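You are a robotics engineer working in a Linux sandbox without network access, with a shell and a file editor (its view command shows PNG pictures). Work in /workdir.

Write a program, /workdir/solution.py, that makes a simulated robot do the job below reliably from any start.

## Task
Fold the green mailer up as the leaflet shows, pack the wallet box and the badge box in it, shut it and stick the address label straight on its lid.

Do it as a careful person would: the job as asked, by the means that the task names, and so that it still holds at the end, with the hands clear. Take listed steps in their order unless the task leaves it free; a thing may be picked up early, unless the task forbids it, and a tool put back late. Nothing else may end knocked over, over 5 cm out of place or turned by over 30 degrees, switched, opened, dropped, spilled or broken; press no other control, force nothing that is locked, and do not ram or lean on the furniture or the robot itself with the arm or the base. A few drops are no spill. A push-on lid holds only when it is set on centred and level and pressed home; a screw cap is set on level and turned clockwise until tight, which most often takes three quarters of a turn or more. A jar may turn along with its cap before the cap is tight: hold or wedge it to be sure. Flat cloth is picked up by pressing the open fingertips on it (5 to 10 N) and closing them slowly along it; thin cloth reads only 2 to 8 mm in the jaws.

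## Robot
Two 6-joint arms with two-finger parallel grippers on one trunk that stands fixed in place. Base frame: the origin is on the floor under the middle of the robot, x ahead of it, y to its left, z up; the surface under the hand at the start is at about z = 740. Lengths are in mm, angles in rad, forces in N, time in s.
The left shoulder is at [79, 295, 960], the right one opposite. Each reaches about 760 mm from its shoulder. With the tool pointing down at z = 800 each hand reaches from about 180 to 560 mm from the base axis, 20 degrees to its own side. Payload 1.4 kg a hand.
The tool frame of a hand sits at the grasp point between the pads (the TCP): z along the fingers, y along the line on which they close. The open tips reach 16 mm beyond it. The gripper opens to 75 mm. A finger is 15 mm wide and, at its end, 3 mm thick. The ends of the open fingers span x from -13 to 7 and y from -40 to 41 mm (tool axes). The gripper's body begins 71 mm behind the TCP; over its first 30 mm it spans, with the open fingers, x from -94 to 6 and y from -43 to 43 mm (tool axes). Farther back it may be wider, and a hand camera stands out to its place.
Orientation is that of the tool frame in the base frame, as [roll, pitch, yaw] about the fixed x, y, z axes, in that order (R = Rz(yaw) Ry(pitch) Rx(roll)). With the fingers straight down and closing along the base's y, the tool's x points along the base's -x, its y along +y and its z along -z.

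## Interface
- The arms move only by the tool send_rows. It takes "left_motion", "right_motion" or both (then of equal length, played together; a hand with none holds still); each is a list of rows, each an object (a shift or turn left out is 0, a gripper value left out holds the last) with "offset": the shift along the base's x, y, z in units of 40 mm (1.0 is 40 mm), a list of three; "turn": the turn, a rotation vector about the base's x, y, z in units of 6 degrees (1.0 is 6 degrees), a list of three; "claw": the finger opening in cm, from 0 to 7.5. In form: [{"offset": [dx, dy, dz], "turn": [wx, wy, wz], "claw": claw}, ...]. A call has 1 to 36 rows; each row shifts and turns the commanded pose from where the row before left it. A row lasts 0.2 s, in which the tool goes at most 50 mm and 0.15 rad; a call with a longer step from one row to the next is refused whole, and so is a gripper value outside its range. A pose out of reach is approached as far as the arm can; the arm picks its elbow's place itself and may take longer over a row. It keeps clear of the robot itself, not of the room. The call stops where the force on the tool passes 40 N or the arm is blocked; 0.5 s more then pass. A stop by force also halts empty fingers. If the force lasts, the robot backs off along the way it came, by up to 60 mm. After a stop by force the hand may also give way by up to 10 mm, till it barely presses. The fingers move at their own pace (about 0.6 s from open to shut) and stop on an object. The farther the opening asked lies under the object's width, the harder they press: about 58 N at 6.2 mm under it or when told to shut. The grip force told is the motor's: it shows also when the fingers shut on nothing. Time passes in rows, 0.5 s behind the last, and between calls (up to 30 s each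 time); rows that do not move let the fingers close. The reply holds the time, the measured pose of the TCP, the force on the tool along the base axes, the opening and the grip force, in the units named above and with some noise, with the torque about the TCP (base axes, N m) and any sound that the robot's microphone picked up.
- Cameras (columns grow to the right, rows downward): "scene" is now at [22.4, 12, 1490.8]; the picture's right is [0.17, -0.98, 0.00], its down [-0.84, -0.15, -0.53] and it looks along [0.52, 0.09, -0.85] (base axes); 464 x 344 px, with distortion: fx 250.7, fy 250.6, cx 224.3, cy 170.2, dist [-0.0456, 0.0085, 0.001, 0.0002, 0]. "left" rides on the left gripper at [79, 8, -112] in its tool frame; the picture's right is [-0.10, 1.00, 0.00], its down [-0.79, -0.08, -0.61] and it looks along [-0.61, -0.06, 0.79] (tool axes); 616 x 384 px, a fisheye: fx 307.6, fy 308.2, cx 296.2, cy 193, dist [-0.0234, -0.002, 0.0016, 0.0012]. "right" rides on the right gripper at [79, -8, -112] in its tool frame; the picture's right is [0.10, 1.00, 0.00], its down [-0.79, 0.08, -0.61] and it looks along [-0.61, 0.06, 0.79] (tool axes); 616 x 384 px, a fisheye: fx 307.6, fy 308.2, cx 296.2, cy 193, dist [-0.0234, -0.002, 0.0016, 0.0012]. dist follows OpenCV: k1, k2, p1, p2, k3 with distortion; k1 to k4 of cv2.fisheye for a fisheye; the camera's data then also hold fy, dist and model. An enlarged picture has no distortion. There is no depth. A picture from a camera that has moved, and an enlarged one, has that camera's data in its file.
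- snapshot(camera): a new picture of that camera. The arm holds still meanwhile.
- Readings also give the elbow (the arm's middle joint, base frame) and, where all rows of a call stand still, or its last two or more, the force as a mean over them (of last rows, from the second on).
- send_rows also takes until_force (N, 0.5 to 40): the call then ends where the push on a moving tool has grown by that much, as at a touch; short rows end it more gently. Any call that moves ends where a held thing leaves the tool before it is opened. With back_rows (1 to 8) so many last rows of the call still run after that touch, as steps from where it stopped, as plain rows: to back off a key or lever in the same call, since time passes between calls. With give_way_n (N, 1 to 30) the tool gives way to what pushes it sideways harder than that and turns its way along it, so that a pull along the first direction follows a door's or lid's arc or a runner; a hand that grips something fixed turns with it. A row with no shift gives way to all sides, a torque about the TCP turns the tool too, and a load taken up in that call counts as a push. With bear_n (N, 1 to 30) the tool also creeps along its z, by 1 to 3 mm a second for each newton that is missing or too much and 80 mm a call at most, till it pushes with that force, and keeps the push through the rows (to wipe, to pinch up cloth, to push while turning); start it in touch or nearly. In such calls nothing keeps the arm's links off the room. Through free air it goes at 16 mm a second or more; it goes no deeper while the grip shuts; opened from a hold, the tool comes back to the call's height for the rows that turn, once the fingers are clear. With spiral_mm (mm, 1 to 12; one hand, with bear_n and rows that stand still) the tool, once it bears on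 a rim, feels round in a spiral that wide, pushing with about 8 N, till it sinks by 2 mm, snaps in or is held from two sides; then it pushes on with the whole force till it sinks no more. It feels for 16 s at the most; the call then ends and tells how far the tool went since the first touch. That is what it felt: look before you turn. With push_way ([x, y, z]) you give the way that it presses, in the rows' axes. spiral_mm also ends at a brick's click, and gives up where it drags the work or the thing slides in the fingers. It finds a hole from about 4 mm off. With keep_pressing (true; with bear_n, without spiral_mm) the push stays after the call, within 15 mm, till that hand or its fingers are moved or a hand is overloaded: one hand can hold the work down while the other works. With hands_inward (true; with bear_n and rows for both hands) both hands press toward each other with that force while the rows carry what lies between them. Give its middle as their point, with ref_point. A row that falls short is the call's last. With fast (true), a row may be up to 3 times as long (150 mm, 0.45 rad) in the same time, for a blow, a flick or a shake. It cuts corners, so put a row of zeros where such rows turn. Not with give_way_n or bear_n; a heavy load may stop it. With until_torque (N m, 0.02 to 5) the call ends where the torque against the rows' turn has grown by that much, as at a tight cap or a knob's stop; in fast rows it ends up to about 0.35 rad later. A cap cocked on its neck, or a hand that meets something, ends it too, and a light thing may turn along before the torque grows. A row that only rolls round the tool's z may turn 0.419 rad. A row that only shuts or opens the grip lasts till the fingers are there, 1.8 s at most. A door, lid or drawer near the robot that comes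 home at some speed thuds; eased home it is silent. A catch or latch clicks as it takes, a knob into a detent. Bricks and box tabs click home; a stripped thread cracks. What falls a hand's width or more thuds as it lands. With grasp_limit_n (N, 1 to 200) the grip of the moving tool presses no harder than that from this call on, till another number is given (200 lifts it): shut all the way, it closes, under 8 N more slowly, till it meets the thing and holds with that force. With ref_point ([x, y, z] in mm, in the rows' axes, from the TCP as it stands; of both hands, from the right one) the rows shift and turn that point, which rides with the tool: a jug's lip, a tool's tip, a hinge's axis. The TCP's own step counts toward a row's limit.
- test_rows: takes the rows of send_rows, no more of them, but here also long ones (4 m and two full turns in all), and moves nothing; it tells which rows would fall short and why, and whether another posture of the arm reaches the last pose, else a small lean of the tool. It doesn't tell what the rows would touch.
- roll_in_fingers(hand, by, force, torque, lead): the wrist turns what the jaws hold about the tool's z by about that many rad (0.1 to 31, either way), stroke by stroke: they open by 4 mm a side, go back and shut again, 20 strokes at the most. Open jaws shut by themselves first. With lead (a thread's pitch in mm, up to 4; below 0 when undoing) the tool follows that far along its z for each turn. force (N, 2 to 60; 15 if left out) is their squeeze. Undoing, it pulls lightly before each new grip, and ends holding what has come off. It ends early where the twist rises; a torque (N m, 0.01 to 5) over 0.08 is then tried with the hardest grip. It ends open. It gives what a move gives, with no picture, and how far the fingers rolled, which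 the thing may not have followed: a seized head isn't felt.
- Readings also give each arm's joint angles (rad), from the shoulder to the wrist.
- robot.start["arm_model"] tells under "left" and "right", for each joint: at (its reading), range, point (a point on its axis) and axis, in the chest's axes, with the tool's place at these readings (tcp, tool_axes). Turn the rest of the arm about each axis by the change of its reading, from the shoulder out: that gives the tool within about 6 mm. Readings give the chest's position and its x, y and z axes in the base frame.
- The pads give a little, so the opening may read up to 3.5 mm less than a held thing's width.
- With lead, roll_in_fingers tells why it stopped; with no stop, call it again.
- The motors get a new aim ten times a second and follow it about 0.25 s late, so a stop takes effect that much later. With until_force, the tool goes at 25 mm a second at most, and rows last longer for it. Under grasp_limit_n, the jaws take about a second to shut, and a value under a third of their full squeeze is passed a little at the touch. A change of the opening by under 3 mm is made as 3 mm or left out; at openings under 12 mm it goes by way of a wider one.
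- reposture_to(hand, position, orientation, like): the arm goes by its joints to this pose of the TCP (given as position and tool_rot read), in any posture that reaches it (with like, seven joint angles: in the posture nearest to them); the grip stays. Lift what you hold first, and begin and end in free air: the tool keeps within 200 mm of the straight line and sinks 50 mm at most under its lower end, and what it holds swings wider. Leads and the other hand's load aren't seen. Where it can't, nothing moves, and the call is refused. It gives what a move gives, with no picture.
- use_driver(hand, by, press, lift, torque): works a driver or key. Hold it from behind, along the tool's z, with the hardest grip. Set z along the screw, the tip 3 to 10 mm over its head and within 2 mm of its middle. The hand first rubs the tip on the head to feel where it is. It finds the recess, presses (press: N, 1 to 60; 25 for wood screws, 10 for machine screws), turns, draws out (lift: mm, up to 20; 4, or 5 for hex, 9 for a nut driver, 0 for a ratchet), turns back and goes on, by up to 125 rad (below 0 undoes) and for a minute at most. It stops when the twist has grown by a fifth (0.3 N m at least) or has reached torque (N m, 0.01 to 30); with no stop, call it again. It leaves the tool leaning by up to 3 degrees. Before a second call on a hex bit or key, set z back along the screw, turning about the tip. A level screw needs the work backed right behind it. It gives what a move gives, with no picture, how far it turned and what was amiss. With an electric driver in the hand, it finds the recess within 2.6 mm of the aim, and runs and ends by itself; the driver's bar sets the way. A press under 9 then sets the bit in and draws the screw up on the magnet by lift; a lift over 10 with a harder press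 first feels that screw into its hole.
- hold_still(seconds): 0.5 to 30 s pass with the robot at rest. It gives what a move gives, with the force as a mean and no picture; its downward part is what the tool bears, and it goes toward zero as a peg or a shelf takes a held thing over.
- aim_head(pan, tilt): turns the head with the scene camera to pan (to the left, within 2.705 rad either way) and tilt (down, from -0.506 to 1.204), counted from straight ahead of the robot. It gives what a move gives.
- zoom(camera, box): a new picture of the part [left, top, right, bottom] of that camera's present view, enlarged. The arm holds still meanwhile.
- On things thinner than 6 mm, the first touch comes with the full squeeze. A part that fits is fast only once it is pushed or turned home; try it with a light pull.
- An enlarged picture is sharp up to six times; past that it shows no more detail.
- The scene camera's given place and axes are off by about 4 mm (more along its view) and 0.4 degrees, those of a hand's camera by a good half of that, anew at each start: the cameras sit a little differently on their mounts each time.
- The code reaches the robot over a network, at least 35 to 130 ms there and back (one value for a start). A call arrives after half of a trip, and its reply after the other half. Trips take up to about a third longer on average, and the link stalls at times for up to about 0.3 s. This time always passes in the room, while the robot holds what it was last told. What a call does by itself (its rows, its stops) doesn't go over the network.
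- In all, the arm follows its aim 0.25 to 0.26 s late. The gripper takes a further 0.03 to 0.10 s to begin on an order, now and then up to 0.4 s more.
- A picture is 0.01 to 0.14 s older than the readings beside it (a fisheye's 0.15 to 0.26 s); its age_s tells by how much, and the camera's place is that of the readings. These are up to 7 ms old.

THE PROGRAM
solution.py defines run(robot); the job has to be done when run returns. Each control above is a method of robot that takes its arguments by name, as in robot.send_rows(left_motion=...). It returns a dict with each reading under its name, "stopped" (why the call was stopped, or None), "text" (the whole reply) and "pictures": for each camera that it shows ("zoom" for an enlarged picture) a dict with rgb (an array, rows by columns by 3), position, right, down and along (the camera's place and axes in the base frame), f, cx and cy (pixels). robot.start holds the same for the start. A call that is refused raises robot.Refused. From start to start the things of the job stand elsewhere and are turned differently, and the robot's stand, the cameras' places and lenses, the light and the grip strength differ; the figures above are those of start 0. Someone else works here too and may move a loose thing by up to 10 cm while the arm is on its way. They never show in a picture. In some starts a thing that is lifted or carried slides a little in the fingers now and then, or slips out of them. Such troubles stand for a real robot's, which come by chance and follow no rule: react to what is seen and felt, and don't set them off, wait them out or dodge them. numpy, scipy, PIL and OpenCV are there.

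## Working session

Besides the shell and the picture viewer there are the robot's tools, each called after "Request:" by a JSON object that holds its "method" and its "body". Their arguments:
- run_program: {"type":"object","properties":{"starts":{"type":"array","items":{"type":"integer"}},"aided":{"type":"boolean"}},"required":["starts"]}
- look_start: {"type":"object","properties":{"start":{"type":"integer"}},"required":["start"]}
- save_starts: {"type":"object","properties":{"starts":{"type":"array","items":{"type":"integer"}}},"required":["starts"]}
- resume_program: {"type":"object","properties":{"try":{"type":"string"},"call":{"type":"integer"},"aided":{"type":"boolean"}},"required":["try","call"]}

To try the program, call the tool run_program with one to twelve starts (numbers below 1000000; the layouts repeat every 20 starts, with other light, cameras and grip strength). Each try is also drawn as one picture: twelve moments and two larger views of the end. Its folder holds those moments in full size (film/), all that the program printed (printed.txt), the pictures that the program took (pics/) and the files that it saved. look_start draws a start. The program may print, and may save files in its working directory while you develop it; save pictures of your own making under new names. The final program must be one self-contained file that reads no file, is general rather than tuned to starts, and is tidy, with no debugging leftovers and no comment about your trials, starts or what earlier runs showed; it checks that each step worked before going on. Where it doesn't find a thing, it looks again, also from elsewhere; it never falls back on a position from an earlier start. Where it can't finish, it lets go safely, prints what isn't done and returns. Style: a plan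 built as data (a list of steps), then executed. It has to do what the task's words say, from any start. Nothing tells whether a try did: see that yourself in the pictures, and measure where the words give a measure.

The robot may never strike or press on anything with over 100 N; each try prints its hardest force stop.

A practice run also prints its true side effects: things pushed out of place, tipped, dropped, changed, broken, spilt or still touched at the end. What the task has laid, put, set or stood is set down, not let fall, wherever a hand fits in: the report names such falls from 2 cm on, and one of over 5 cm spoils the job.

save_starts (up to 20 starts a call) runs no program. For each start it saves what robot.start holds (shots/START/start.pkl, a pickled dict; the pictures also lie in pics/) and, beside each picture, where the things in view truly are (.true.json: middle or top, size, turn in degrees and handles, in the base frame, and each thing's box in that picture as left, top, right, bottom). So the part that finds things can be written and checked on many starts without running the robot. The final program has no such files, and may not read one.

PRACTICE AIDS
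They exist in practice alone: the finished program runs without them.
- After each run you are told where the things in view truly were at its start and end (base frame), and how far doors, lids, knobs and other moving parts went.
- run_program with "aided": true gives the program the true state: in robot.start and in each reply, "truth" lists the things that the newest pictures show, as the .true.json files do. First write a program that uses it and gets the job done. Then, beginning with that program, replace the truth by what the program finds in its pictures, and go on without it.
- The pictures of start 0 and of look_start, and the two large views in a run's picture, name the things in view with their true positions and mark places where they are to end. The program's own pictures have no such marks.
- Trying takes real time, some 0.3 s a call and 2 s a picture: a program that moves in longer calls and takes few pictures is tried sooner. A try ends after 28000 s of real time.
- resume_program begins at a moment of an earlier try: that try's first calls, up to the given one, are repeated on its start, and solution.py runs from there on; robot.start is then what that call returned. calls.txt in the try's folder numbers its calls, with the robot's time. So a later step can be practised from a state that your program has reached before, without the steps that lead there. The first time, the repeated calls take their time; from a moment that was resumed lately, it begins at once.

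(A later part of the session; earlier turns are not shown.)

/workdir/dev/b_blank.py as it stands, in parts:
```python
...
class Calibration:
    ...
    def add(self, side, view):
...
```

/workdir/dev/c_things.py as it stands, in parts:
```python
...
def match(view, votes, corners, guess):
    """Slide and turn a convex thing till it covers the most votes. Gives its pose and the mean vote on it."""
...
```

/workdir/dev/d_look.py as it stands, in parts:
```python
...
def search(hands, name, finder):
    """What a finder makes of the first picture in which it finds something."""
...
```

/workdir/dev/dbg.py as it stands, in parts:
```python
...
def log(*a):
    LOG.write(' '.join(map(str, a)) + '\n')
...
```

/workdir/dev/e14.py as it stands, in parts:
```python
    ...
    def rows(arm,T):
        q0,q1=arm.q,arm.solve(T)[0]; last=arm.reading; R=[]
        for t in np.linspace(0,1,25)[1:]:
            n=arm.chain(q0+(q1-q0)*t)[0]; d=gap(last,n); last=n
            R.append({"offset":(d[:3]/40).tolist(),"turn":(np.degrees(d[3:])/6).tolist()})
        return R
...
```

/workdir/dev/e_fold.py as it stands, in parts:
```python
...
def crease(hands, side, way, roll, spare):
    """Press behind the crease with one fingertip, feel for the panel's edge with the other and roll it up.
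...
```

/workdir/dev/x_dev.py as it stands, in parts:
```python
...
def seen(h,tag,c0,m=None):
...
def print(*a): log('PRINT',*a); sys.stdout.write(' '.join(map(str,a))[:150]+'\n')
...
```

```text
truly, parts that move: green mailer right outer wall turns from 90 (shut) to 0 (open) degrees: -0 at the start, -0.7 to 90.4 on the way, 89.6 at the end; green mailer right back ear turns from 90 (shut) to 0 (open) degrees: 0 at the start, -5.2 to 148.4 on the way, 89.5 at the end; green mailer right wall top turns from 90 (shut) to 0 (open) degrees: -0 at the start, -0.6 to 95.1 on the way, 94.1 at the end; green mailer back wall turns from 90 (shut) to 0 (open) degrees: -0 at the start, -0 to 91.3 on the way, 91.1 at the end; green mailer right inner wall turns from 90 (shut) to 0 (open) degrees: -0 at the start, -0 to 110.6 on the way, 85.2 at the end; green mailer right front ear turns from 90 (shut) to 0 (open) degrees: -0 at the start, -9 to 146.3 on the way, 89.4 at the end; green mailer right lid wing turns from 90 (shut) to 0 (open) degrees: 0 at the start, -29.6 to 156.2 on the way, 93.2 at the end; green mailer front wall turns from 90 (shut) to 0 (open) degrees: 0 at the start, 0 to 140.8 on the way, 89.3 at the end
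Trying to crease the left wing: a move was stopped in row 17 (right hand): the arm was blocked; the commanded pose is now the measured one.
STOPPED the green mailer isn't to be seen

start 214: the program ran to its end; ended at 2018 s after 620 calls; force stops 0; side effects: none; picture: runs/100_start214/film.png
truly, at the start (base frame, mm): green mailer middle [406.0, 57.0, 741.0], turned -88.0 degrees; wallet box middle [450.0, 349.0, 749.0], turned -94.0 degrees; green mailer inside top [410.0, 58.0, 743.0], turned -88.0 degrees; badge box middle [563.0, 351.0, 748.0], turned -160.0 degrees; address label middle [511.0, -311.0, 815.0], turned -75.0 degrees; green mailer right front ear middle [331.0, -48.0, 741.0], turned to -0.0 degrees (shut 90.0, open 0.0); green mailer front wall middle [326.0, 54.0, 741.0], turned to 0.0 degrees (shut 90.0, open 0.0); green mailer right outer wall middle [410.0, -56.0, 741.0], turned to -0.0 degrees (shut 90.0, open 0.0); green mailer right wall top middle [412.0, -88.0, 741.0], turned to -0.0 degrees (shut 90.0, open 0.0); green mailer right inner wall middle [413.0, -120.0, 741.0], turned to -0.0 degrees (shut 90.0, open 0.0); green mailer left front ear middle [323.0, 157.0, 741.0], turned to -0.0 degrees (shut 90.0, open 0.0); green mailer right back ear middle [490.0, -42.0, 741.0], turned to 0.0 degrees (shut 90.0, open 0.0); green mailer back wall middle [487.0, 60.0, 741.0], turned to -0.0 degrees (shut 90.0, open 0.0); green mailer left outer wall middle [402.0, 170.0, 741.0], turned to -0.0 degrees (shut 90.0, open 0.0); green mailer left wall top middle [401.0, 203.0, 741.0], turned to -0.0 degrees (shut 90.0, open 0.0); green mailer left back ear middle [482.0, 163.0, 741.0], turned to 0.0 degrees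 (shut 90.0, open 0.0)
truly, at the end (base frame, mm): address label middle [511.0, -311.0, 815.0], turned -75.0 degrees; label feeder middle [550.0, -301.0, 777.0], turned -75.0 degrees; green mailer right wall top middle [374.0, -82.0, 800.0], turned to 94.7 degrees (shut 90.0, open 0.0); hanger bar middle [525.0, -696.0, 746.0], turned 180.0 degrees; green mailer right outer wall middle [374.0, -86.0, 771.0], turned to 89.6 degrees (shut 90.0, open 0.0); green mailer right inner wall middle [375.0, -79.0, 771.0], turned to 84.6 degrees (shut 90.0, open 0.0); green mailer right lid wing middle [377.0, -75.0, 777.0], turned to 89.0 degrees (shut 90.0, open 0.0); green mailer left wall top middle [415.0, 73.0, 800.0], turned to 93.9 degrees (shut 90.0, open 0.0)
truly, parts that move: green mailer right front ear turns from 90 (shut) to 0 (open) degrees: -0 at the start, -14.4 to 140.7 on the way, 89.4 at the end; green mailer front wall turns from 90 (shut) to 0 (open) degrees: 0 at the start, 0 to 134.1 on the way, 89.2 at the end; green mailer right outer wall turns from 90 (shut) to 0 (open) degrees: -0 at the start, -5.5 to 90.4 on the way, 89.6 at the end; green mailer right wall top turns from 90 (shut) to 0 (open) degrees: -0 at the start, -0.4 to 98.2 on the way, 94.7 at the end; green mailer right inner wall turns from 90 (shut) to 0 (open) degrees: -0 at the start, -0.2 to 109 on the way, 84.6 at the end; green mailer left front ear turns from 90 (shut) to 0 (open) degrees: -0 at the start, -28.4 to 128.2 on the way, 89.4 at the end; green mailer right back ear turns from 90 (shut) to 0 (open) degrees: 0 at the start, -4.9 to 147.2 on the way, 89.5 at the end; green mailer back wall turns from 90 (shut) to 0 (open) degrees: -0 at the start, -0 to 91.3 on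 the way, 91.2 at the end
Trying to crease the left wing: the fingertip doesn't find the edge of the card.
Trying to crease the left wing: the left hand can't reach that far.
STOPPED 4 tries to press the lid home have failed

start 215: the program ran to its end; ended at 2083 s after 619 calls; force stops 0; side effects: none; picture: runs/100_start215/film.png
truly, at the start (base frame, mm): green mailer middle [342.0, -30.0, 741.0], turned -109.0 degrees; wallet box middle [243.0, 250.0, 749.0], turned -151.0 degrees; green mailer inside top [346.0, -32.0, 743.0], turned -109.0 degrees; badge box middle [469.0, 300.0, 748.0], turned 67.0 degrees; address label middle [389.0, -404.0, 815.0], turned -69.0 degrees; green mailer right outer wall middle [306.0, -137.0, 741.0], turned to -0.0 degrees (shut 90.0, open 0.0); green mailer right wall top middle [296.0, -169.0, 741.0], turned to -0.0 degrees (shut 90.0, open 0.0); green mailer right inner wall middle [285.0, -199.0, 741.0], turned to -0.0 degrees (shut 90.0, open 0.0); green mailer right front ear middle [234.0, -102.0, 741.0], turned to -0.0 degrees (shut 90.0, open 0.0); green mailer right back ear middle [385.0, -153.0, 741.0], turned to 0.0 degrees (shut 90.0, open 0.0); green mailer left front ear middle [300.0, 92.0, 741.0], turned to -0.0 degrees (shut 90.0, open 0.0); green mailer left inner wall middle [399.0, 138.0, 741.0], turned to -0.0 degrees (shut 90.0, open 0.0); green mailer left wall top middle [389.0, 108.0, 741.0], turned to -0.0 degrees (shut 90.0, open 0.0); green mailer left outer wall middle [378.0, 77.0, 741.0], turned to -0.0 degrees (shut 90.0, open 0.0); green mailer front wall middle [266.0, -5.0, 741.0], turned to 0.0 degrees (shut 90.0, open 0.0); green mailer back wall middle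 [419.0, -56.0, 741.0], turned to -0.0 degrees (shut 90.0, open 0.0)
truly, at the end (base frame, mm): green mailer middle [366.0, 33.0, 741.0], turned -76.0 degrees; wallet box middle [378.0, 36.0, 752.0], turned 104.0 degrees; green mailer inside top [370.0, 34.0, 743.0], turned -76.0 degrees; badge box middle [383.0, 29.0, 769.0], turned -77.0 degrees; address label middle [389.0, -404.0, 815.0], turned -69.0 degrees; label feeder middle [427.0, -390.0, 777.0], turned -69.0 degrees; green mailer left wall top middle [347.0, 111.0, 800.0], turned to 93.9 degrees (shut 90.0, open 0.0); green mailer left lid wing middle [345.0, 102.0, 797.0], turned to 89.0 degrees (shut 90.0, open 0.0); green mailer left outer wall middle [346.0, 114.0, 771.0], turned to 89.6 degrees (shut 90.0, open 0.0); green mailer left front ear middle [319.0, 103.0, 770.0], turned to 89.4 degrees (shut 90.0, open 0.0); green mailer left inner wall middle [348.0, 107.0, 771.0], turned to 85.4 degrees (shut 90.0, open 0.0); hanger bar middle [375.0, -796.0, 746.0], turned 180.0 degrees
truly, parts that move: green mailer right outer wall turns from 90 (shut) to 0 (open) degrees: -0 at the start, -0.4 to 90.4 on the way, 89.6 at the end; green mailer right wall top turns from 90 (shut) to 0 (open) degrees: -0 at the start, -2.2 to 98.3 on the way, 94.2 at the end; green mailer right inner wall turns from 90 (shut) to 0 (open) degrees: -0 at the start, -0 to 102.5 on the way, 85.1 at the end; green mailer right front ear turns from 90 (shut) to 0 (open) degrees: -0 at the start, -30.4 to 145.3 on the way, 89.4 at the end; green mailer right back ear turns from 90 (shut) to 0 (open) degrees: 0 at the start, -6.5 to 147.7 on the way, 89.5 at the end; green mailer left front ear turns from 90 (shut) to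 0 (open) degrees: -0 at the start, -14.1 to 129.3 on the way, 89.4 at the end; green mailer left inner wall turns from 90 (shut) to 0 (open) degrees: -0 at the start, -0.3 to 109.9 on the way, 85.4 at the end; green mailer left wall top turns from 90 (shut) to 0 (open) degrees: -0 at the start, -0.5 to 94.9 on the way, 93.9 at the end
STOPPED 4 tries to press the lid home have failed

start 216: the program ran to its end; ended at 2263 s after 697 calls; force stops 0; side effects: none; picture: runs/100_start216/film.png
truly, at the start (base frame, mm): green mailer middle [437.0, 49.0, 742.0], turned -114.0 degrees; wallet box middle [462.0, 264.0, 751.0], turned -164.0 degrees; green mailer inside top [441.0, 47.0, 743.0], turned -114.0 degrees; badge box middle [647.0, 156.0, 748.0], turned 110.0 degrees; address label middle [406.0, -373.0, 815.0], turned -111.0 degrees; green mailer front wall middle [363.0, 81.0, 742.0], turned to 0.0 degrees (shut 90.0, open 0.0); green mailer left front ear middle [405.0, 175.0, 742.0], turned to -0.0 degrees (shut 90.0, open 0.0); green mailer right front ear middle [323.0, -13.0, 742.0], turned to 0.0 degrees (shut 90.0, open 0.0); green mailer right inner wall middle [365.0, -114.0, 742.0], turned to -0.0 degrees (shut 90.0, open 0.0); green mailer right wall top middle [378.0, -85.0, 742.0], turned to -0.0 degrees (shut 90.0, open 0.0); green mailer right outer wall middle [391.0, -55.0, 742.0], turned to -0.0 degrees (shut 90.0, open 0.0); green mailer left outer wall middle [482.0, 152.0, 742.0], turned to 0.0 degrees (shut 90.0, open 0.0); green mailer left wall top middle [496.0, 182.0, 742.0], turned to -0.0 degrees (shut 90.0, open 0.0); green mailer right back ear middle [469.0, -77.0, 742.0], turned to -0.0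 degrees (shut 90.0, open 0.0); green mailer left inner wall middle [509.0, 212.0, 741.0], turned to -0.0 degrees (shut 90.0, open 0.0); green mailer back wall middle [511.0, 16.0, 742.0], turned to -0.0 degrees (shut 90.0, open 0.0)
truly, at the end (base frame, mm): address label middle [406.0, -373.0, 815.0], turned -111.0 degrees; label feeder middle [444.0, -388.0, 777.0], turned -111.0 degrees; green mailer left wall top middle [426.0, 94.0, 800.0], turned to 93.4 degrees (shut 90.0, open 0.0); green mailer left outer wall middle [426.0, 97.0, 771.0], turned to 89.5 degrees (shut 90.0, open 0.0); green mailer left inner wall middle [426.0, 90.0, 771.0], turned to 85.9 degrees (shut 90.0, open 0.0); green mailer right wall top middle [425.0, -66.0, 800.0], turned to 94.4 degrees (shut 90.0, open 0.0); green mailer left lid wing middle [427.0, 86.0, 777.0], turned to 89.0 degrees (shut 90.0, open 0.0)
truly, parts that move: green mailer front wall turns from 90 (shut) to 0 (open) degrees: 0 at the start, 0 to 133.2 on the way, 89.3 at the end; green mailer left front ear turns from 90 (shut) to 0 (open) degrees: -0 at the start, -28 to 128.9 on the way, 89.4 at the end; green mailer right front ear turns from 90 (shut) to 0 (open) degrees: 0 at the start, -15.2 to 143.3 on the way, 89.4 at the end; green mailer right inner wall turns from 90 (shut) to 0 (open) degrees: -0 at the start, -0.8 to 98.9 on the way, 84.8 at the end; green mailer right wall top turns from 90 (shut) to 0 (open) degrees: -0 at the start, -4.8 to 98.2 on the way, 94.4 at the end; green mailer right outer wall turns from 90 (shut) to 0 (open) degrees: -0 at the start, -2.5 to 90.4 on the way, 89.6 at the end; green mailer left outer wall turns from 90 (shut) to 0 (open) degrees: 0 at the start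, -0.6 to 96 on the way, 89.5 at the end; green mailer left wall top turns from 90 (shut) to 0 (open) degrees: -0 at the start, -0.4 to 97.8 on the way, 93.4 at the end
STOPPED 4 tries to lower the lid have failed

start 217: the program ran to its end; ended at 2231 s after 694 calls; force stops 1, the hardest at 40 N; side effects: none; picture: runs/100_start217/film.png
truly, at the start (base frame, mm): green mailer middle [338.0, -30.0, 742.0], turned -52.0 degrees; wallet box middle [487.0, 214.0, 751.0], turned -63.0 degrees; green mailer inside top [341.0, -28.0, 743.0], turned -52.0 degrees; badge box middle [380.0, 363.0, 748.0], turned 32.0 degrees; address label middle [489.0, -280.0, 815.0], turned -124.0 degrees; green mailer front wall middle [274.0, -80.0, 741.0], turned to 0.0 degrees (shut 90.0, open 0.0); green mailer right front ear middle [337.0, -160.0, 742.0], turned to -0.0 degrees (shut 90.0, open 0.0); green mailer right outer wall middle [407.0, -120.0, 742.0], turned to -0.0 degrees (shut 90.0, open 0.0); green mailer right wall top middle [427.0, -146.0, 742.0], turned to -0.0 degrees (shut 90.0, open 0.0); green mailer left inner wall middle [229.0, 111.0, 742.0], turned to -0.0 degrees (shut 90.0, open 0.0); green mailer left back ear middle [339.0, 99.0, 742.0], turned to 0.0 degrees (shut 90.0, open 0.0); green mailer left wall top middle [249.0, 85.0, 742.0], turned to -0.0 degrees (shut 90.0, open 0.0); green mailer right inner wall middle [446.0, -171.0, 742.0], turned to -0.0 degrees (shut 90.0, open 0.0); green mailer left outer wall middle [269.0, 59.0, 741.0], turned to 0.0 degrees (shut 90.0, open 0.0); green mailer left front ear middle [212.0, 2.0, 741.0], turned to 0.0 degrees (shut 90.0, open 0.0); green mailer right back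 ear middle [464.0, -63.0, 742.0], turned to -0.0 degrees (shut 90.0, open 0.0)
truly, at the end (base frame, mm): address label middle [397.0, -22.0, 800.0], turned -84.0 degrees; label feeder middle [523.0, -303.0, 777.0], turned -124.0 degrees; hanger bar middle [425.0, -746.0, 746.0], turned 180.0 degrees; green mailer right wall top middle [393.0, -92.0, 800.0], turned to 94.0 degrees (shut 90.0, open 0.0); green mailer right front ear middle [364.0, -94.0, 770.0], turned to 89.4 degrees (shut 90.0, open 0.0); green mailer right outer wall middle [393.0, -96.0, 771.0], turned to 89.6 degrees (shut 90.0, open 0.0); green mailer left wall top middle [382.0, 68.0, 800.0], turned to 93.3 degrees (shut 90.0, open 0.0); green mailer right inner wall middle [393.0, -88.0, 771.0], turned to 85.3 degrees (shut 90.0, open 0.0); green mailer right lid wing middle [394.0, -84.0, 777.0], turned to 89.0 degrees (shut 90.0, open 0.0)
truly, parts that move: green mailer front wall turns from 90 (shut) to 0 (open) degrees: 0 at the start, 0 to 141.3 on the way, 89.3 at the end; green mailer right front ear turns from 90 (shut) to 0 (open) degrees: -0 at the start, -28.9 to 144.9 on the way, 89.4 at the end; green mailer right outer wall turns from 90 (shut) to 0 (open) degrees: -0 at the start, -0.1 to 90.4 on the way, 89.6 at the end; green mailer right wall top turns from 90 (shut) to 0 (open) degrees: -0 at the start, -0.8 to 98.3 on the way, 94 at the end; green mailer left inner wall turns from 90 (shut) to 0 (open) degrees: -0 at the start, -1.2 to 108.7 on the way, 86 at the end; green mailer left back ear turns from 90 (shut) to 0 (open) degrees: 0 at the start, -6.4 to 129.6 on the way, 89.5 at the end; green mailer left wall top turns from 90 (shut) to 0 (open) degrees: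 -0 at the start, -0.4 to 95.2 on the way, 93.3 at the end; green mailer right inner wall turns from 90 (shut) to 0 (open) degrees: -0 at the start, -0.1 to 104.9 on the way, 85.3 at the end
Trying to pack the badge box: a move was stopped in row 24 (left hand): the held thing left the tool; the commanded pose is now the measured one.
Trying to pack the badge box: a move was stopped in row 3 (left hand): the force on the tool passed its limit at 40 N (the readings are from after the
DONE

start 202: the program ran to its end; ended at 2068 s after 517 calls; force stops 0; side effects: none; picture: runs/100_start202/film.png
truly, at the start (base frame, mm): green mailer middle [255.0, -146.0, 741.0], turned -81.0 degrees; wallet box middle [357.0, 123.0, 749.0], turned 59.0 degrees; green mailer inside top [259.0, -146.0, 743.0], turned -81.0 degrees; badge box middle [496.0, 209.0, 748.0], turned -73.0 degrees; address label middle [243.0, -499.0, 815.0], turned -51.0 degrees; green mailer right outer wall middle [273.0, -258.0, 741.0], turned to -0.0 degrees (shut 90.0, open 0.0); green mailer right back ear middle [350.0, -234.0, 741.0], turned to 0.0 degrees (shut 90.0, open 0.0); green mailer right wall top middle [278.0, -290.0, 741.0], turned to -0.0 degrees (shut 90.0, open 0.0); green mailer right inner wall middle [283.0, -322.0, 741.0], turned to -0.0 degrees (shut 90.0, open 0.0); green mailer right front ear middle [193.0, -260.0, 741.0], turned to -0.0 degrees (shut 90.0, open 0.0); green mailer back wall middle [335.0, -133.0, 741.0], turned to -0.0 degrees (shut 90.0, open 0.0); green mailer right lid wing middle [428.0, -212.0, 741.0], turned to 0.0 degrees (shut 90.0, open 0.0); green mailer front wall middle [175.0, -159.0, 741.0], turned to 0.0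 degrees (shut 90.0, open 0.0); green mailer lid middle [413.0, -120.0, 741.0], turned to -0.0 degrees (shut 90.0, open 0.0); label feeder middle [274.0, -473.0, 777.0], turned -51.0 degrees; green mailer left back ear middle [317.0, -32.0, 741.0], turned to 0.0 degrees (shut 90.0, open 0.0)
truly, at the end (base frame, mm): green mailer middle [424.0, -16.0, 741.0], turned -88.0 degrees; wallet box middle [370.0, 391.0, 749.0], turned 59.0 degrees; green mailer inside top [428.0, -16.0, 743.0], turned -88.0 degrees; badge box middle [504.0, 392.0, 748.0], turned -72.0 degrees; address label middle [243.0, -499.0, 815.0], turned -51.0 degrees; label feeder middle [274.0, -473.0, 777.0], turned -51.0 degrees; green mailer right inner wall middle [431.0, -194.0, 742.0], turned to 0.2 degrees (shut 90.0, open 0.0); green mailer right wall top middle [429.0, -162.0, 742.0], turned to 0.1 degrees (shut 90.0, open 0.0); green mailer left wall top middle [419.0, 103.0, 792.0], turned to 23.8 degrees (shut 90.0, open 0.0); green mailer right front ear middle [395.0, -102.0, 772.0], turned to 77.1 degrees (shut 90.0, open 0.0); green mailer left inner wall middle [420.0, 79.0, 809.0], turned to 75.7 degrees (shut 90.0, open 0.0); green mailer right outer wall middle [428.0, -129.0, 742.0], turned to 0.0 degrees (shut 90.0, open 0.0); green mailer right lid wing middle [504.0, -107.0, 848.0], turned to 0.0 degrees (shut 90.0, open 0.0); green mailer left outer wall middle [420.0, 85.0, 765.0], turned to 53.0 degrees (shut 90.0, open 0.0)
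truly, parts that move: green mailer right outer wall turns from 90 (shut) to 0 (open) degrees: -0 at the start, -4.8 to 5.8 on the way, 0 at the end; green mailer right back ear turns from 90 (shut) to 0 (open) degrees: 0 at the start, 0 to 135.1 on the way, 66.2 at the end; green mailer right wall top turns from 90 (shut) to 0 (open) degrees: -0 at the start, -0.3 to 1.8 on the way, 0.1 at the end; green mailer right inner wall turns from 90 (shut) to 0 (open) degrees: -0 at the start, -0 to 2.7 on the way, 0.2 at the end; green mailer right front ear turns from 90 (shut) to 0 (open) degrees: -0 at the start, -30 to 130.8 on the way, 77.1 at the end; green mailer back wall turns from 90 (shut) to 0 (open) degrees: -0 at the start, -0 to 92.5 on the way, 77 at the end; green mailer right lid wing turns from 90 (shut) to 0 (open) degrees: 0 at the start, 0 to 0 on the way, 0 at the end; green mailer front wall turns from 90 (shut) to 0 (open) degrees: 0 at the start, 0 to 140.9 on the way, 84 at the end
Trying to slide the badge box aside: the badge box isn't where it was.
STOPPED 4 tries to close the left side have failed

start 218: the program ran to its end; ended at 2284 s after 698 calls; force stops 1, the hardest at 40 N; side effects: none; picture: runs/100_start218/film.png
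truly, at the start (base frame, mm): green mailer middle [297.0, 59.0, 741.0], turned -92.0 degrees; wallet box middle [376.0, 331.0, 749.0], turned 87.0 degrees; green mailer inside top [301.0, 59.0, 743.0], turned -92.0 degrees; badge box middle [504.0, 321.0, 748.0], turned 59.0 degrees; address label middle [407.0, -346.0, 815.0], turned -126.0 degrees; green mailer right outer wall middle [293.0, -54.0, 741.0], turned to -0.0 degrees (shut 90.0, open 0.0); green mailer right wall top middle [292.0, -87.0, 741.0], turned to -0.0 degrees (shut 90.0, open 0.0); green mailer right front ear middle [214.0, -41.0, 741.0], turned to -0.0 degrees (shut 90.0, open 0.0); green mailer right inner wall middle [291.0, -119.0, 741.0], turned to -0.0 degrees (shut 90.0, open 0.0); green mailer right back ear middle [373.0, -46.0, 741.0], turned to 0.0 degrees (shut 90.0, open 0.0); green mailer front wall middle [216.0, 62.0, 741.0], turned to 0.0 degrees (shut 90.0, open 0.0); green mailer back wall middle [378.0, 57.0, 741.0], turned to -0.0 degrees (shut 90.0, open 0.0); green mailer right lid wing middle [454.0, -39.0, 741.0], turned to 0.0 degrees (shut 90.0, open 0.0); green mailer lid middle [457.0, 54.0, 741.0], turned to -0.0 degrees (shut 90.0, open 0.0); green mailer left front ear middle [220.0, 164.0, 741.0], turned to -0.0 degrees (shut 90.0, open 0.0); green mailer left outer wall middle [300.0, 172.0, 741.0], turned to -0.0 degrees (shut 90.0, open 0.0)
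truly, at the end (base frame, mm): green mailer middle [342.0, -42.0, 741.0], turned -76.0 degrees; wallet box middle [353.0, -37.0, 752.0], turned 104.0 degrees; green mailer inside top [346.0, -41.0, 743.0], turned -76.0 degrees; badge box middle [356.0, -43.0, 769.0], turned -75.0 degrees; address label middle [407.0, -346.0, 815.0], turned -126.0 degrees; label feeder middle [439.0, -370.0, 777.0], turned -126.0 degrees; green mailer right wall top middle [361.0, -120.0, 800.0], turned to 94.1 degrees (shut 90.0, open 0.0); green mailer right front ear middle [333.0, -126.0, 770.0], turned to 89.4 degrees (shut 90.0, open 0.0); hanger bar middle [375.0, -746.0, 746.0], turned 180.0 degrees; green mailer right lid wing middle [355.0, -112.0, 794.0], turned to 92.0 degrees (shut 90.0, open 0.0); green mailer right outer wall middle [362.0, -123.0, 771.0], turned to 89.6 degrees (shut 90.0, open 0.0); green mailer right inner wall middle [360.0, -116.0, 771.0], turned to 85.2 degrees (shut 90.0, open 0.0); green mailer tuck flap middle [297.0, -53.0, 803.0], turned to 102.1 degrees (shut 90.0, open 0.0)
truly, parts that move: green mailer right outer wall turns from 90 (shut) to 0 (open) degrees: -0 at the start, -4.3 to 90.4 on the way, 89.6 at the end; green mailer right wall top turns from 90 (shut) to 0 (open) degrees: -0 at the start, -0.6 to 95 on the way, 94.1 at the end; green mailer right front ear turns from 90 (shut) to 0 (open) degrees: -0 at the start, -20.4 to 149 on the way, 89.4 at the end; green mailer right inner wall turns from 90 (shut) to 0 (open) degrees: -0 at the start, -0 to 102.6 on the way, 85.2 at the end; green mailer right back ear turns from 90 (shut) to 0 (open) degrees: 0 at the start, -3.9 to 145.6 on the way, 89.5 at the end; green mailer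 front wall turns from 90 (shut) to 0 (open) degrees: 0 at the start, 0 to 141.3 on the way, 89.3 at the end; green mailer back wall turns from 90 (shut) to 0 (open) degrees: -0 at the start, -0 to 91.3 on the way, 90.9 at the end; green mailer right lid wing turns from 90 (shut) to 0 (open) degrees: 0 at the start, -0.5 to 155 on the way, 92 at the end
Trying to crease the front wall: a move was stopped in row 13 (left hand): the force on the tool passed its limit at 40 N (the readings are from after
STOPPED 4 tries to lower the lid have failed
```

```bash
cd /workdir
cat > tools/cl.sh <<'EOF'
#!/bin/bash
# first attempt at a step: tools/cl.sh 100_start210 'close the left' [nth]
awk -v k="$2" -v n="${3:-1}" '/^==/{if(on)exit; if(index($0,k)&&++c==n)on=1} on' /workdir/runs/$1/log.txt | sed -e 's/  */ /g' -e 's/\[ /[/g' -e 's/\.0\b//g' -e 's/\.\([] ]\)/\1/g' -e 's/ the / /g' | cut -c1-${W:-170}
EOF
chmod +x tools/cl.sh; for s in 210 212 202; do echo "# $s"; tools/cl.sh 100_start$s 'close the left' | grep -v "pull\|follo"; done; echo "# 213 ok"; tools/cl.sh 100_start213 'close the left' | grep -v "pull\|follo"
```

```text
# 210
== 300 close left side t0 cpu147
 DRAG to [410 10] -90
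 need slide mailer 1.1
 need slide mailer 1.2
302 bear l -111,-29,4 m-4,4,-1 f0,0,-8 w0 M=[399,10,742]-85 RFE=78
304 bear r 115,-28,3 m0,3,0 f-1,0,-8 w0 M=[399,10,741]-85 RIW=0 RWT=0
SEEN [410 11] -88 [403, 12, 742] -88 fit 5
 need close left side 0.56
314 bear r 29,-5,2 m-4,5,4 f-1,0,-23 w0 BW=65 M=[403,12,741]-88
316 go l -70,2,56 m4,-2,3 f0,0,-2 w57 LBE=90 LFE=90 LIW=80 LLW=-1 LOW=90 LWT=13 M=[403,13,741]-88
 need stand walls up 0.83
320 bear_ r 71,37,58 m-4,-29,-5 f1,-4,-12 w28 BW=51 LFE=89 LIW=83 LWT=11 M=[402,11,742]-88 RBE=84
321 go l -73,-7,34 m1,7,-1 f6,3,-22 w42 BW=56 FW=76 LBE=96 LFE=107 LIW=110 LOW=93 LWT=14 M=[402,11,741]-87
325 go l -70,-11,34 m-3,11,-1 f4,3,-21 w42 BW=91 LBE=89 LFE=88 LIW=113 LLW=-6 LOW=85 M=[399,5,741]-82 RBE=94 ROW=0
329 go l -73,-8,32 m0,8,1 f5,3,-21 w41 LIW=82 LOW=86 LWT=54 M=[404,8,741]-86 RBE=95
 ! 331 ['stopped in row 3 (left hand): held thing left tool; commanded pose is now measured one']
 ! 334 ['stopped in row 15 (left hand): held thing left tool; commanded pose is now measured one']
335 move l -69,-11,35 m-4,11,-3 f6,4,-23 w42 BW=84 FW=81 LBE=87 LFE=99 LIW=102 LOW=81 LWT=15 M=[410,3,741]-87 RBE=72 RFE=75
335 move r 69,4,49 m-2,4,4 f-2,1,-14 w21 
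335 move l -69,-11,35 m-4,11,-3 f6,4,-23 w42 
335 move r 69,4,49 m-2,4,4 f-2,1,-14 w21 
335 go l -69,-11,35 m-4,11,-3 f6,4,-23 w42 
336 go l -110,-2,85 m1,2,0 f0,0,0 w58 LBE=82 LFE=80 LIW=74 LLW=-6 LOW=53 LWT=30 M=[410,3,742]-87 RBE=71 ROW=0
338 clear r 101,4,75 m-1,1,7 f1,0,2 w22 BW=79 FW=81 L=-0 LFE=79 M=[410,4,741]-87 RBE=67 RFE=69
339 trave r 462,-167,210 m-3,2,10 f0,-1,13 w0 LIW=74 LLW=-6 LOW=51 LWT=30
SEEN FW=80? BW=78? LFE=72(80) LBE=87? LOW=50 LWT=62(30) LIW=41(75) LW=-5 RFE=71 RBE=69? [417 2] -87 [410, 4, 741] -87 fit 7,5
# 212
== 266 close left side t0 cpu143
 DRAG to [410 10] -90
 need slide mailer 1.31
 need slide mailer 1.39
268 bear l -114,-29,1 m-1,4,2 f0,0,-7 w0 LWT=0 RFE=76
270 bear r 118,-27,2 m-3,2,1 f-2,1,-9 w0 RIW=0
SEEN [407 21] -92 [413, 21, 741] -92 fit 4
 DRAG to [410 10] -90
 need slide mailer 1.34
 need slide mailer 1.32
279 bear l -116,-28,1 m1,3,2 f0,0,-7 w0 BW=64 LLW=-0
281 bear r 116,-26,2 m-1,1,1 f0,0,-8 w0 RIW=0
SEEN [410 11] -90 [416, 11, 741] -90 fit 4
 need close left side 0.78
290 bear r 30,-25,1 m-5,5,6 f-2,0,-20 w0 BW=64 M=[416,11,741]-90
292 go l -72,-10,56 m5,0,2 f1,1,-4 w58 FW=70 LBE=104 LFE=108 LIW=43 LOW=96 LWT=35
 need stand walls up 0.8
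295 bear_ r 72,2,48 m-4,6,4 f-2,2,-13 w21 LBE=89 LFE=92 LLW=-5 LOW=90 LWT=44 M=[417,10,741]-89 RBE=91
296 go l -74,-15,31 m1,5,2 f5,3,-21 w40 LFE=95 LIW=61 LOW=89 LWT=64 RBE=92
 ! 298 ['stopped in row 36 (left hand): held thing left tool; commanded pose is now measured one']
300 move l -75,-16,23 m2,6,10 f1,2,-18 w48 FW=74 LFE=88 LIW=75 LOW=87 LWT=58 M=[418,12,741]-90 RBE=83 ROW=0
300 move r 65,3,48 m2,5,5 f0,2,-12 w21 
300 go l -75,-16,23 m2,6,10 f1,2,-18 w48 
 ! 302 ['stopped in row 36 (left hand): held thing left tool; commanded pose is now measured one']
304 move l -77,-17,28 m4,7,5 f7,5,-21 w43 FW=77 LIW=96 LOW=85 LWT=34 M=[418,13,741]-90 RBE=67
304 move r 70,7,49 m-3,1,3 f-2,2,-13 w21 
304 go l -77,-17,28 m4,7,5 f7,5,-21 w43 
 ! 308 ['stopped in row 2 (left hand): held thing left tool; commanded pose is now measured one']
309 move l -70,-23,25 m-3,13,8 f2,2,-19 w45 FW=79 LIW=85 LWT=47 M=[416,9,741]-87 RBE=62 RFE=74
309 move r 73,7,46 m-6,1,7 f-4,2,-14 w19 
309 go l -70,-23,25 m-3,13,8 f2,2,-19 w45 
310 go l -109,-12,85 m-1,2,0 f-1,0,0 w59 LBE=88 LFE=79 LIW=73 LLW=-4 LOW=54 LWT=31 M=[417,12,744]-86 RBE=55 RFE=70 ROW=1 t2
312 clear r 109,4,69 m-3,3,7 f0,-1,2 w21 BW=79 FW=77 L=-0 M=[418,9,741]-90 RBE=64 RFE=65 RIW=0 ROW=0 t0
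313 trave r 472,-144,211 m-5,1,9 f0,-2,12 w0 LBE=79 LFE=77 LLW=-4 LOW=53 LWT=31
SEEN FW=77? BW=77? LOW=57 LWT=11(32) LIW=94(74) RFE=66 RBE=67? [413 9] -89 [418, 9, 741] -90 fit 11,7
# 202
== 354 close left side t0 cpu200
 DRAG to [410 10] -90
 need slide mailer 1.23
 need slide mailer 1.2
355 trave l -106,-26,30 m-9,1,-2 f0,0,0 w0 RBE=79 RFE=76
356 bear l -112,-29,-1 m-3,4,4 f0,0,-6 w0 
358 bear r 114,-27,3 m1,2,0 f0,0,-8 w0 RBE=79
SEEN [415 7] -91 [413, 6, 742] -92 fit 7
 need close left side 0.79
370 bear r 29,-4,3 m-4,4,4 f-1,0,-24 w0 BW=65 L=-1 M=[413,6,741]-92
372 go l -73,-9,59 m6,-1,-1 f2,1,-5 w58 LBE=98 LFE=105 LIW=55 LOW=93 LWT=19
 need stand walls up 0.74
376 bear_ r 71,9,55 m-4,-1,-2 f-1,0,-14 w21 LBE=103 LFE=93 LIW=60 LLW=-4 LOW=91 LWT=21 M=[412,4,741]-91 RBE=92
377 go l -74,-12,28 m2,2,4 f1,1,-18 w41 LBE=89 LFE=89 LIW=102 LOW=90 LWT=24 M=[414,2,741]-90 RBE=95
 ! 379 ['stopped in row 5 (left hand): held thing left tool; commanded pose is now measured one']
382 move l -77,-18,24 m4,8,9 f4,3,-19 w39 FW=76 LFE=88 LIW=106 LOW=85 LWT=22 M=[418,2,741]-91 RBE=69 RFE=71 ROW=0
382 move r 70,4,48 m-3,4,5 f-2,2,-14 w20 
382 go l -77,-18,24 m4,8,9 f4,3,-19 w39 
 ! 384 ['stopped in row 36 (left hand): held thing left tool; commanded pose is now measured one']
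 ! 386 ['stopped in row 15 (left hand): held thing left tool; commanded pose is now measured one']
387 move l -78,-15,24 m6,5,9 f4,2,-19 w42 FW=77 LIW=98 LWT=32 M=[422,5,741]-92 RBE=53 RFE=63
387 move r 76,7,43 m-8,1,10 f-3,0,-12 w21 
387 move l -78,-15,24 m6,5,9 f4,2,-19 w42 
387 move r 76,7,43 m-8,1,10 f-3,0,-12 w21 
387 go l -78,-15,24 m6,5,9 f4,2,-19 w42 
 ! 390 ['stopped in row 36 (left hand): held thing left tool; commanded pose is now measured one']
391 move l -73,-18,31 m0,8,2 f3,2,-21 w41 LFE=86 LLW=-4 LOW=81 LWT=21 M=[422,-5,741]-89 RBE=50 RFE=56
391 move r 80,11,40 m-13,-3,13 f-6,1,-12 w20 
391 go l -73,-18,31 m0,8,2 f3,2,-21 w41 
392 go l -108,-13,86 m-1,3,-2 f0,0,0 w58 LBE=87 LFE=78 LIW=73 LOW=53 LWT=30 M=[419,-3,744]-87 RBE=48 RFE=57 ROW=2 t2
394 clear r 115,6,66 m-7,5,7 f-1,0,2 w21 BW=77 FW=74 M=[419,-5,741]-88 RBE=64 RFE=61 ROW=0 t0
395 trave r 474,-142,211 m-9,4,9 f-1,-1,14 w0 LIW=73 LLW=-4 LOW=52 LWT=30
SEEN BW=76? LFE=72(79) LBE=70? LOW=54 LWT=9(30) LIW=94(73) RFE=67(62) RBE=68? [420 -5] -87 [419, -5, 741] -88 fit 19,9
# 213 ok
== 325 close left side t0 cpu183
 DRAG to [410 10] -90
 need slide mailer 1.1
 need slide mailer 1.02
327 bear l -112,-28,4 m-3,3,-1 f1,0,-8 w0 M=[418,25,742]-105 RBE=77 RFE=74
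329 bear r 115,-28,1 m0,3,2 f0,-1,-7 w0 RIW=0
SEEN [415 10] -94 [407, 8, 742] -95 fit 6
 DRAG to [410 10] -90
 need slide mailer 1.07
 need slide mailer 1.15
341 bear l -115,-27,4 m0,2,-1 f1,0,-8 w0 BW=67 LLW=3
343 bear r 118,-26,1 m-3,1,2 f0,-1,-8 w0 RIW=0
SEEN F=9? [414 9] -92 [406, 7, 741] -93 fit 6
 need close left side 0.83
352 bear r 33,-2,1 m-8,2,6 f0,-2,-23 w0 BW=67 M=[406,7,741]-93 RLW=-9
354 go l -76,-11,55 m10,1,3 f1,0,-3 w58 FW=75 LBE=103 LFE=110 LIW=33 LOW=94 LWT=49
 need stand walls up 0.62
358 bear_ r 72,1,49 m-5,7,4 f-1,0,-13 w21 LBE=89 LFE=89 LIW=29 LLW=-4 LOW=90 LWT=57 M=[405,5,741]-92 RBE=87 RLW=-9
359 go l -74,-11,31 m1,1,2 f1,0,-19 w41 LIW=31 LLW=-3 LOW=88 LWT=96 RBE=88
363 go l -73,-16,30 m0,6,3 f2,1,-20 w41 FW=85 LIW=52 LOW=89 LWT=97 M=[405,4,741]-92 RBE=91 ROW=0
 ! 367 ['heard: click']
367 go l -75,-17,28 m2,7,5 f3,1,-19 w41 FW=87 LIW=84 LWT=95 M=[406,6,741]-92 RBE=90
368 go l -110,-10,84 m1,0,1 f-1,0,1 w58 LLW=-3 M=[406,6,742]-92 RBE=91
370 clear r 100,2,81 m1,0,-1 f1,0,1 w22 BW=91 FW=88 L=-1 RBE=77 RIW=0
SEEN FW=89? BW=89? F=0? LFE=89 LBE=89? LOW=89 LWT=89(95) LIW=89? LW=-2 [414 7] -91 [406, 6, 742] -92 fit 9,9
```

```bash
cd /workdir && cat > tools/cs.py <<'EOF'
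# close-side stats: python3 tools/cs.py 099 100
import sys,re,glob
for r in sys.argv[1:]:
  for f in sorted(glob.glob(f'/workdir/runs/{r}_start*/log.txt')):
    st={}; cur=None; rows=[]; seen=set()
    for l in open(f):
        if not l.startswith('SEEN'):
            for k,v in re.findall(r'\b([A-Z]+)=(-?\d+)',l): st[k]=int(v)
        if l.startswith('=='):
            m=re.search(r'close the (\w+)',l); cur=None
            if m and m[1] not in seen: seen.add(m[1]); S=m[1][0].upper(); cur=dict(s=S,go=[],click=None,pre=st.get(S+'IW'),n=l.split()[1]); rows.append(cur)
        if cur is None: continue
        if 'click' in l and cur['click'] is None: cur['click']=len(cur['go'])
        m=re.match(r'(\d+) go (\w) (\S+) m(\S+) f(\S+) w(\d+)',l)
        if m: cur['go'].append(f"{m[3]:>11} m{m[4]:<7} w{m[6]} O{st.get(S+'OW')} T{st.get(S+'WT')} I{st.get(S+'IW')}")
    for c in rows: print(f.split('_start')[1][:3],c['s'],c['n'],'I0=%s'%c['pre'],'|',' | '.join(c['go'][:2]),'| click',c['click'])
EOF
python3 tools/cs.py 099 100
```

```text
100 L 314 I0=16 |   -73,-8,57 m7,-2,1  w58 O94 T42 I40 |  -74,-13,33 m1,3,0   w41 O88 T70 I56 | click None
101 L 299 I0=10 |    -75,2,57 m9,-2,1  w58 O94 T50 I28 |    -76,2,34 m3,-2,-1 w40 O90 T87 I37 | click 3
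101 R 407 I0=14 |   76,-10,55 m-9,0,4  w58 O90 T49 I33 |   74,-16,27 m-1,6,6  w40 O88 T98 I29 | click 3
103 L 265 I0=12 |    -74,4,54 m8,-4,4  w57 O94 T54 I31 |   -74,-3,30 m1,3,3   w40 O89 T98 I31 | click 4
103 R 347 I0=16 |     76,1,52 m-10,-1,6 w60 O90 T48 I39 |    78,-1,23 m-5,1,10 w42 O88 T98 I31 | click 2
107 L 277 I0=15 |  -74,-10,55 m8,0,3   w58 O94 T52 I36 |  -73,-14,31 m0,4,2   w41 O89 T97 I35 | click None
108 L 256 I0=15 |    -74,3,55 m8,-3,4  w58 O94 T48 I37 |   -73,-3,32 m0,3,1   w40 O89 T98 I32 | click 3
108 R 313 I0=17 |     74,4,55 m-7,-4,3 w58 O90 T38 I46 |     76,0,26 m-3,0,7  w41 O88 T98 I32 | click 3
118 L 282 I0=19 |    -75,1,56 m8,-1,2  w58 O94 T37 I47 |    -75,0,31 m2,0,2   w41 O88 T97 I36 | click 2
118 R 367 I0=3 |   79,-25,40 m-12,15,19 w58 O0 T-1 I3 |   71,-22,23 m2,12,9  w41 O0 T-1 I3 | click None
202 L 354 I0=19 |   -73,-9,59 m6,-1,-1 w58 O93 T19 I55 |  -74,-12,28 m2,2,4   w41 O90 T24 I102 | click None
205 L 279 I0=19 |   -72,-7,57 m6,-3,1  w58 O94 T29 I53 |  -76,-11,29 m3,1,4   w43 O88 T91 I48 | click 2
205 R 354 I0=26 |    70,-5,58 m-4,-5,0 w58 O90 T13 I69 |   74,-10,31 m-1,0,2  w41 O90 T13 I113 | click None
206 L 242 I0=14 |   -73,-7,59 m7,-3,0  w57 O93 T43 I36 |  -74,-13,30 m2,3,3   w40 O88 T97 I32 | click 2
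206 R 325 I0=19 |    74,-8,58 m-7,-2,1 w60 O90 T35 I48 |   77,-12,28 m-4,2,5  w40 O86 T84 I45 | click 2
210 L 300 I0=28 |    -70,2,56 m4,-2,3  w57 O90 T13 I80 |   -73,-7,34 m1,7,-1  w42 O93 T14 I110 | click None
211 L 258 I0=19 |   -74,-9,55 m8,-1,3  w58 O94 T32 I48 |  -74,-13,28 m1,3,5   w41 O88 T90 I46 | click 2
211 R 317 I0=13 |    76,-7,55 m-10,-3,3 w58 O90 T43 I42 |   76,-12,27 m-4,2,5  w41 O87 T93 I35 | click 3
212 L 266 I0=13 |  -72,-10,56 m5,0,2   w58 O96 T35 I43 |  -74,-15,31 m1,5,2   w40 O89 T64 I61 | click None
213 L 325 I0=13 |  -76,-11,55 m10,1,3  w58 O94 T49 I33 |  -74,-11,31 m1,1,2   w41 O88 T96 I31 | click 3
213 R 391 I0=20 |    75,-9,55 m-8,-1,3 w58 O90 T33 I53 |    77,-8,27 m-4,-2,5 w41 O87 T90 I39 | click 3
214 L 272 I0=13 |   -72,-8,58 m6,-2,0  w58 O95 T36 I41 |  -75,-10,28 m2,0,4   w43 O88 T97 I31 | click 2
214 R 342 I0=14 |    74,-6,56 m-8,-4,3 w57 O90 T47 I38 |   76,-13,26 m-4,3,7  w41 O88 T98 I30 | click 3
215 L 272 I0=16 |    -75,3,56 m8,-3,2  w60 O94 T37 I40 |    -77,1,30 m4,-1,3  w40 O90 T76 I50 | click 4
215 R 329 I0=15 |   76,-10,53 m-9,0,5  w58 O90 T55 I36 |   72,-13,27 m0,3,6   w42 O88 T98 I30 | click 2
216 L 263 I0=15 |   -74,-9,54 m8,-1,5  w59 O96 T46 I37 |  -74,-11,31 m1,1,1   w40 O89 T93 I38 | click 3
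216 R 328 I0=19 |    75,-9,53 m-9,-1,5 w58 O90 T44 I46 |   75,-11,25 m-3,1,8  w42 O88 T98 I30 | click 3
217 L 357 I0=16 |    -75,3,56 m8,-3,2  w60 O93 T43 I41 |   -74,-2,33 m1,2,0   w41 O88 T88 I42 | click 2
217 R 426 I0=19 |   76,-10,55 m-10,0,3 w58 O90 T45 I43 |   76,-12,29 m-3,2,3  w41 O88 T98 I32 | click 2
218 L 314 I0=16 |   -72,-7,57 m6,-3,1  w58 O93 T43 I38 |  -75,-10,33 m2,0,0   w41 O89 T73 I55 | click 2
218 R 380 I0=20 |   75,-10,54 m-9,0,4  w60 O90 T41 I50 |   75,-11,27 m-2,1,6  w45 O85 T78 I52 | click 2
```

```bash
cd /workdir
ls runs/100_start212/pics | sed -n '1,3p'; ls runs/100_start212/pics | grep -E "^(29[0-9])" | tr '\n' ' '; ls runs/100_start212/pics | wc -l; grep -E "^29[0-9]" runs/100_start212/calls.txt | cut -c1-120
```

```text
000_left.json
000_left.png
000_right.json
110
290 1052.9 s send_rows
291 1057.9 s send_rows
292 1064.8 s send_rows
293 1066.4 s send_rows
294 1074.2 s send_rows
295 1077.9 s send_rows
296 1082.8 s send_rows
297 1092.4 s hold_still
298 1100.9 s send_rows
299 1108.8 s send_rows
```

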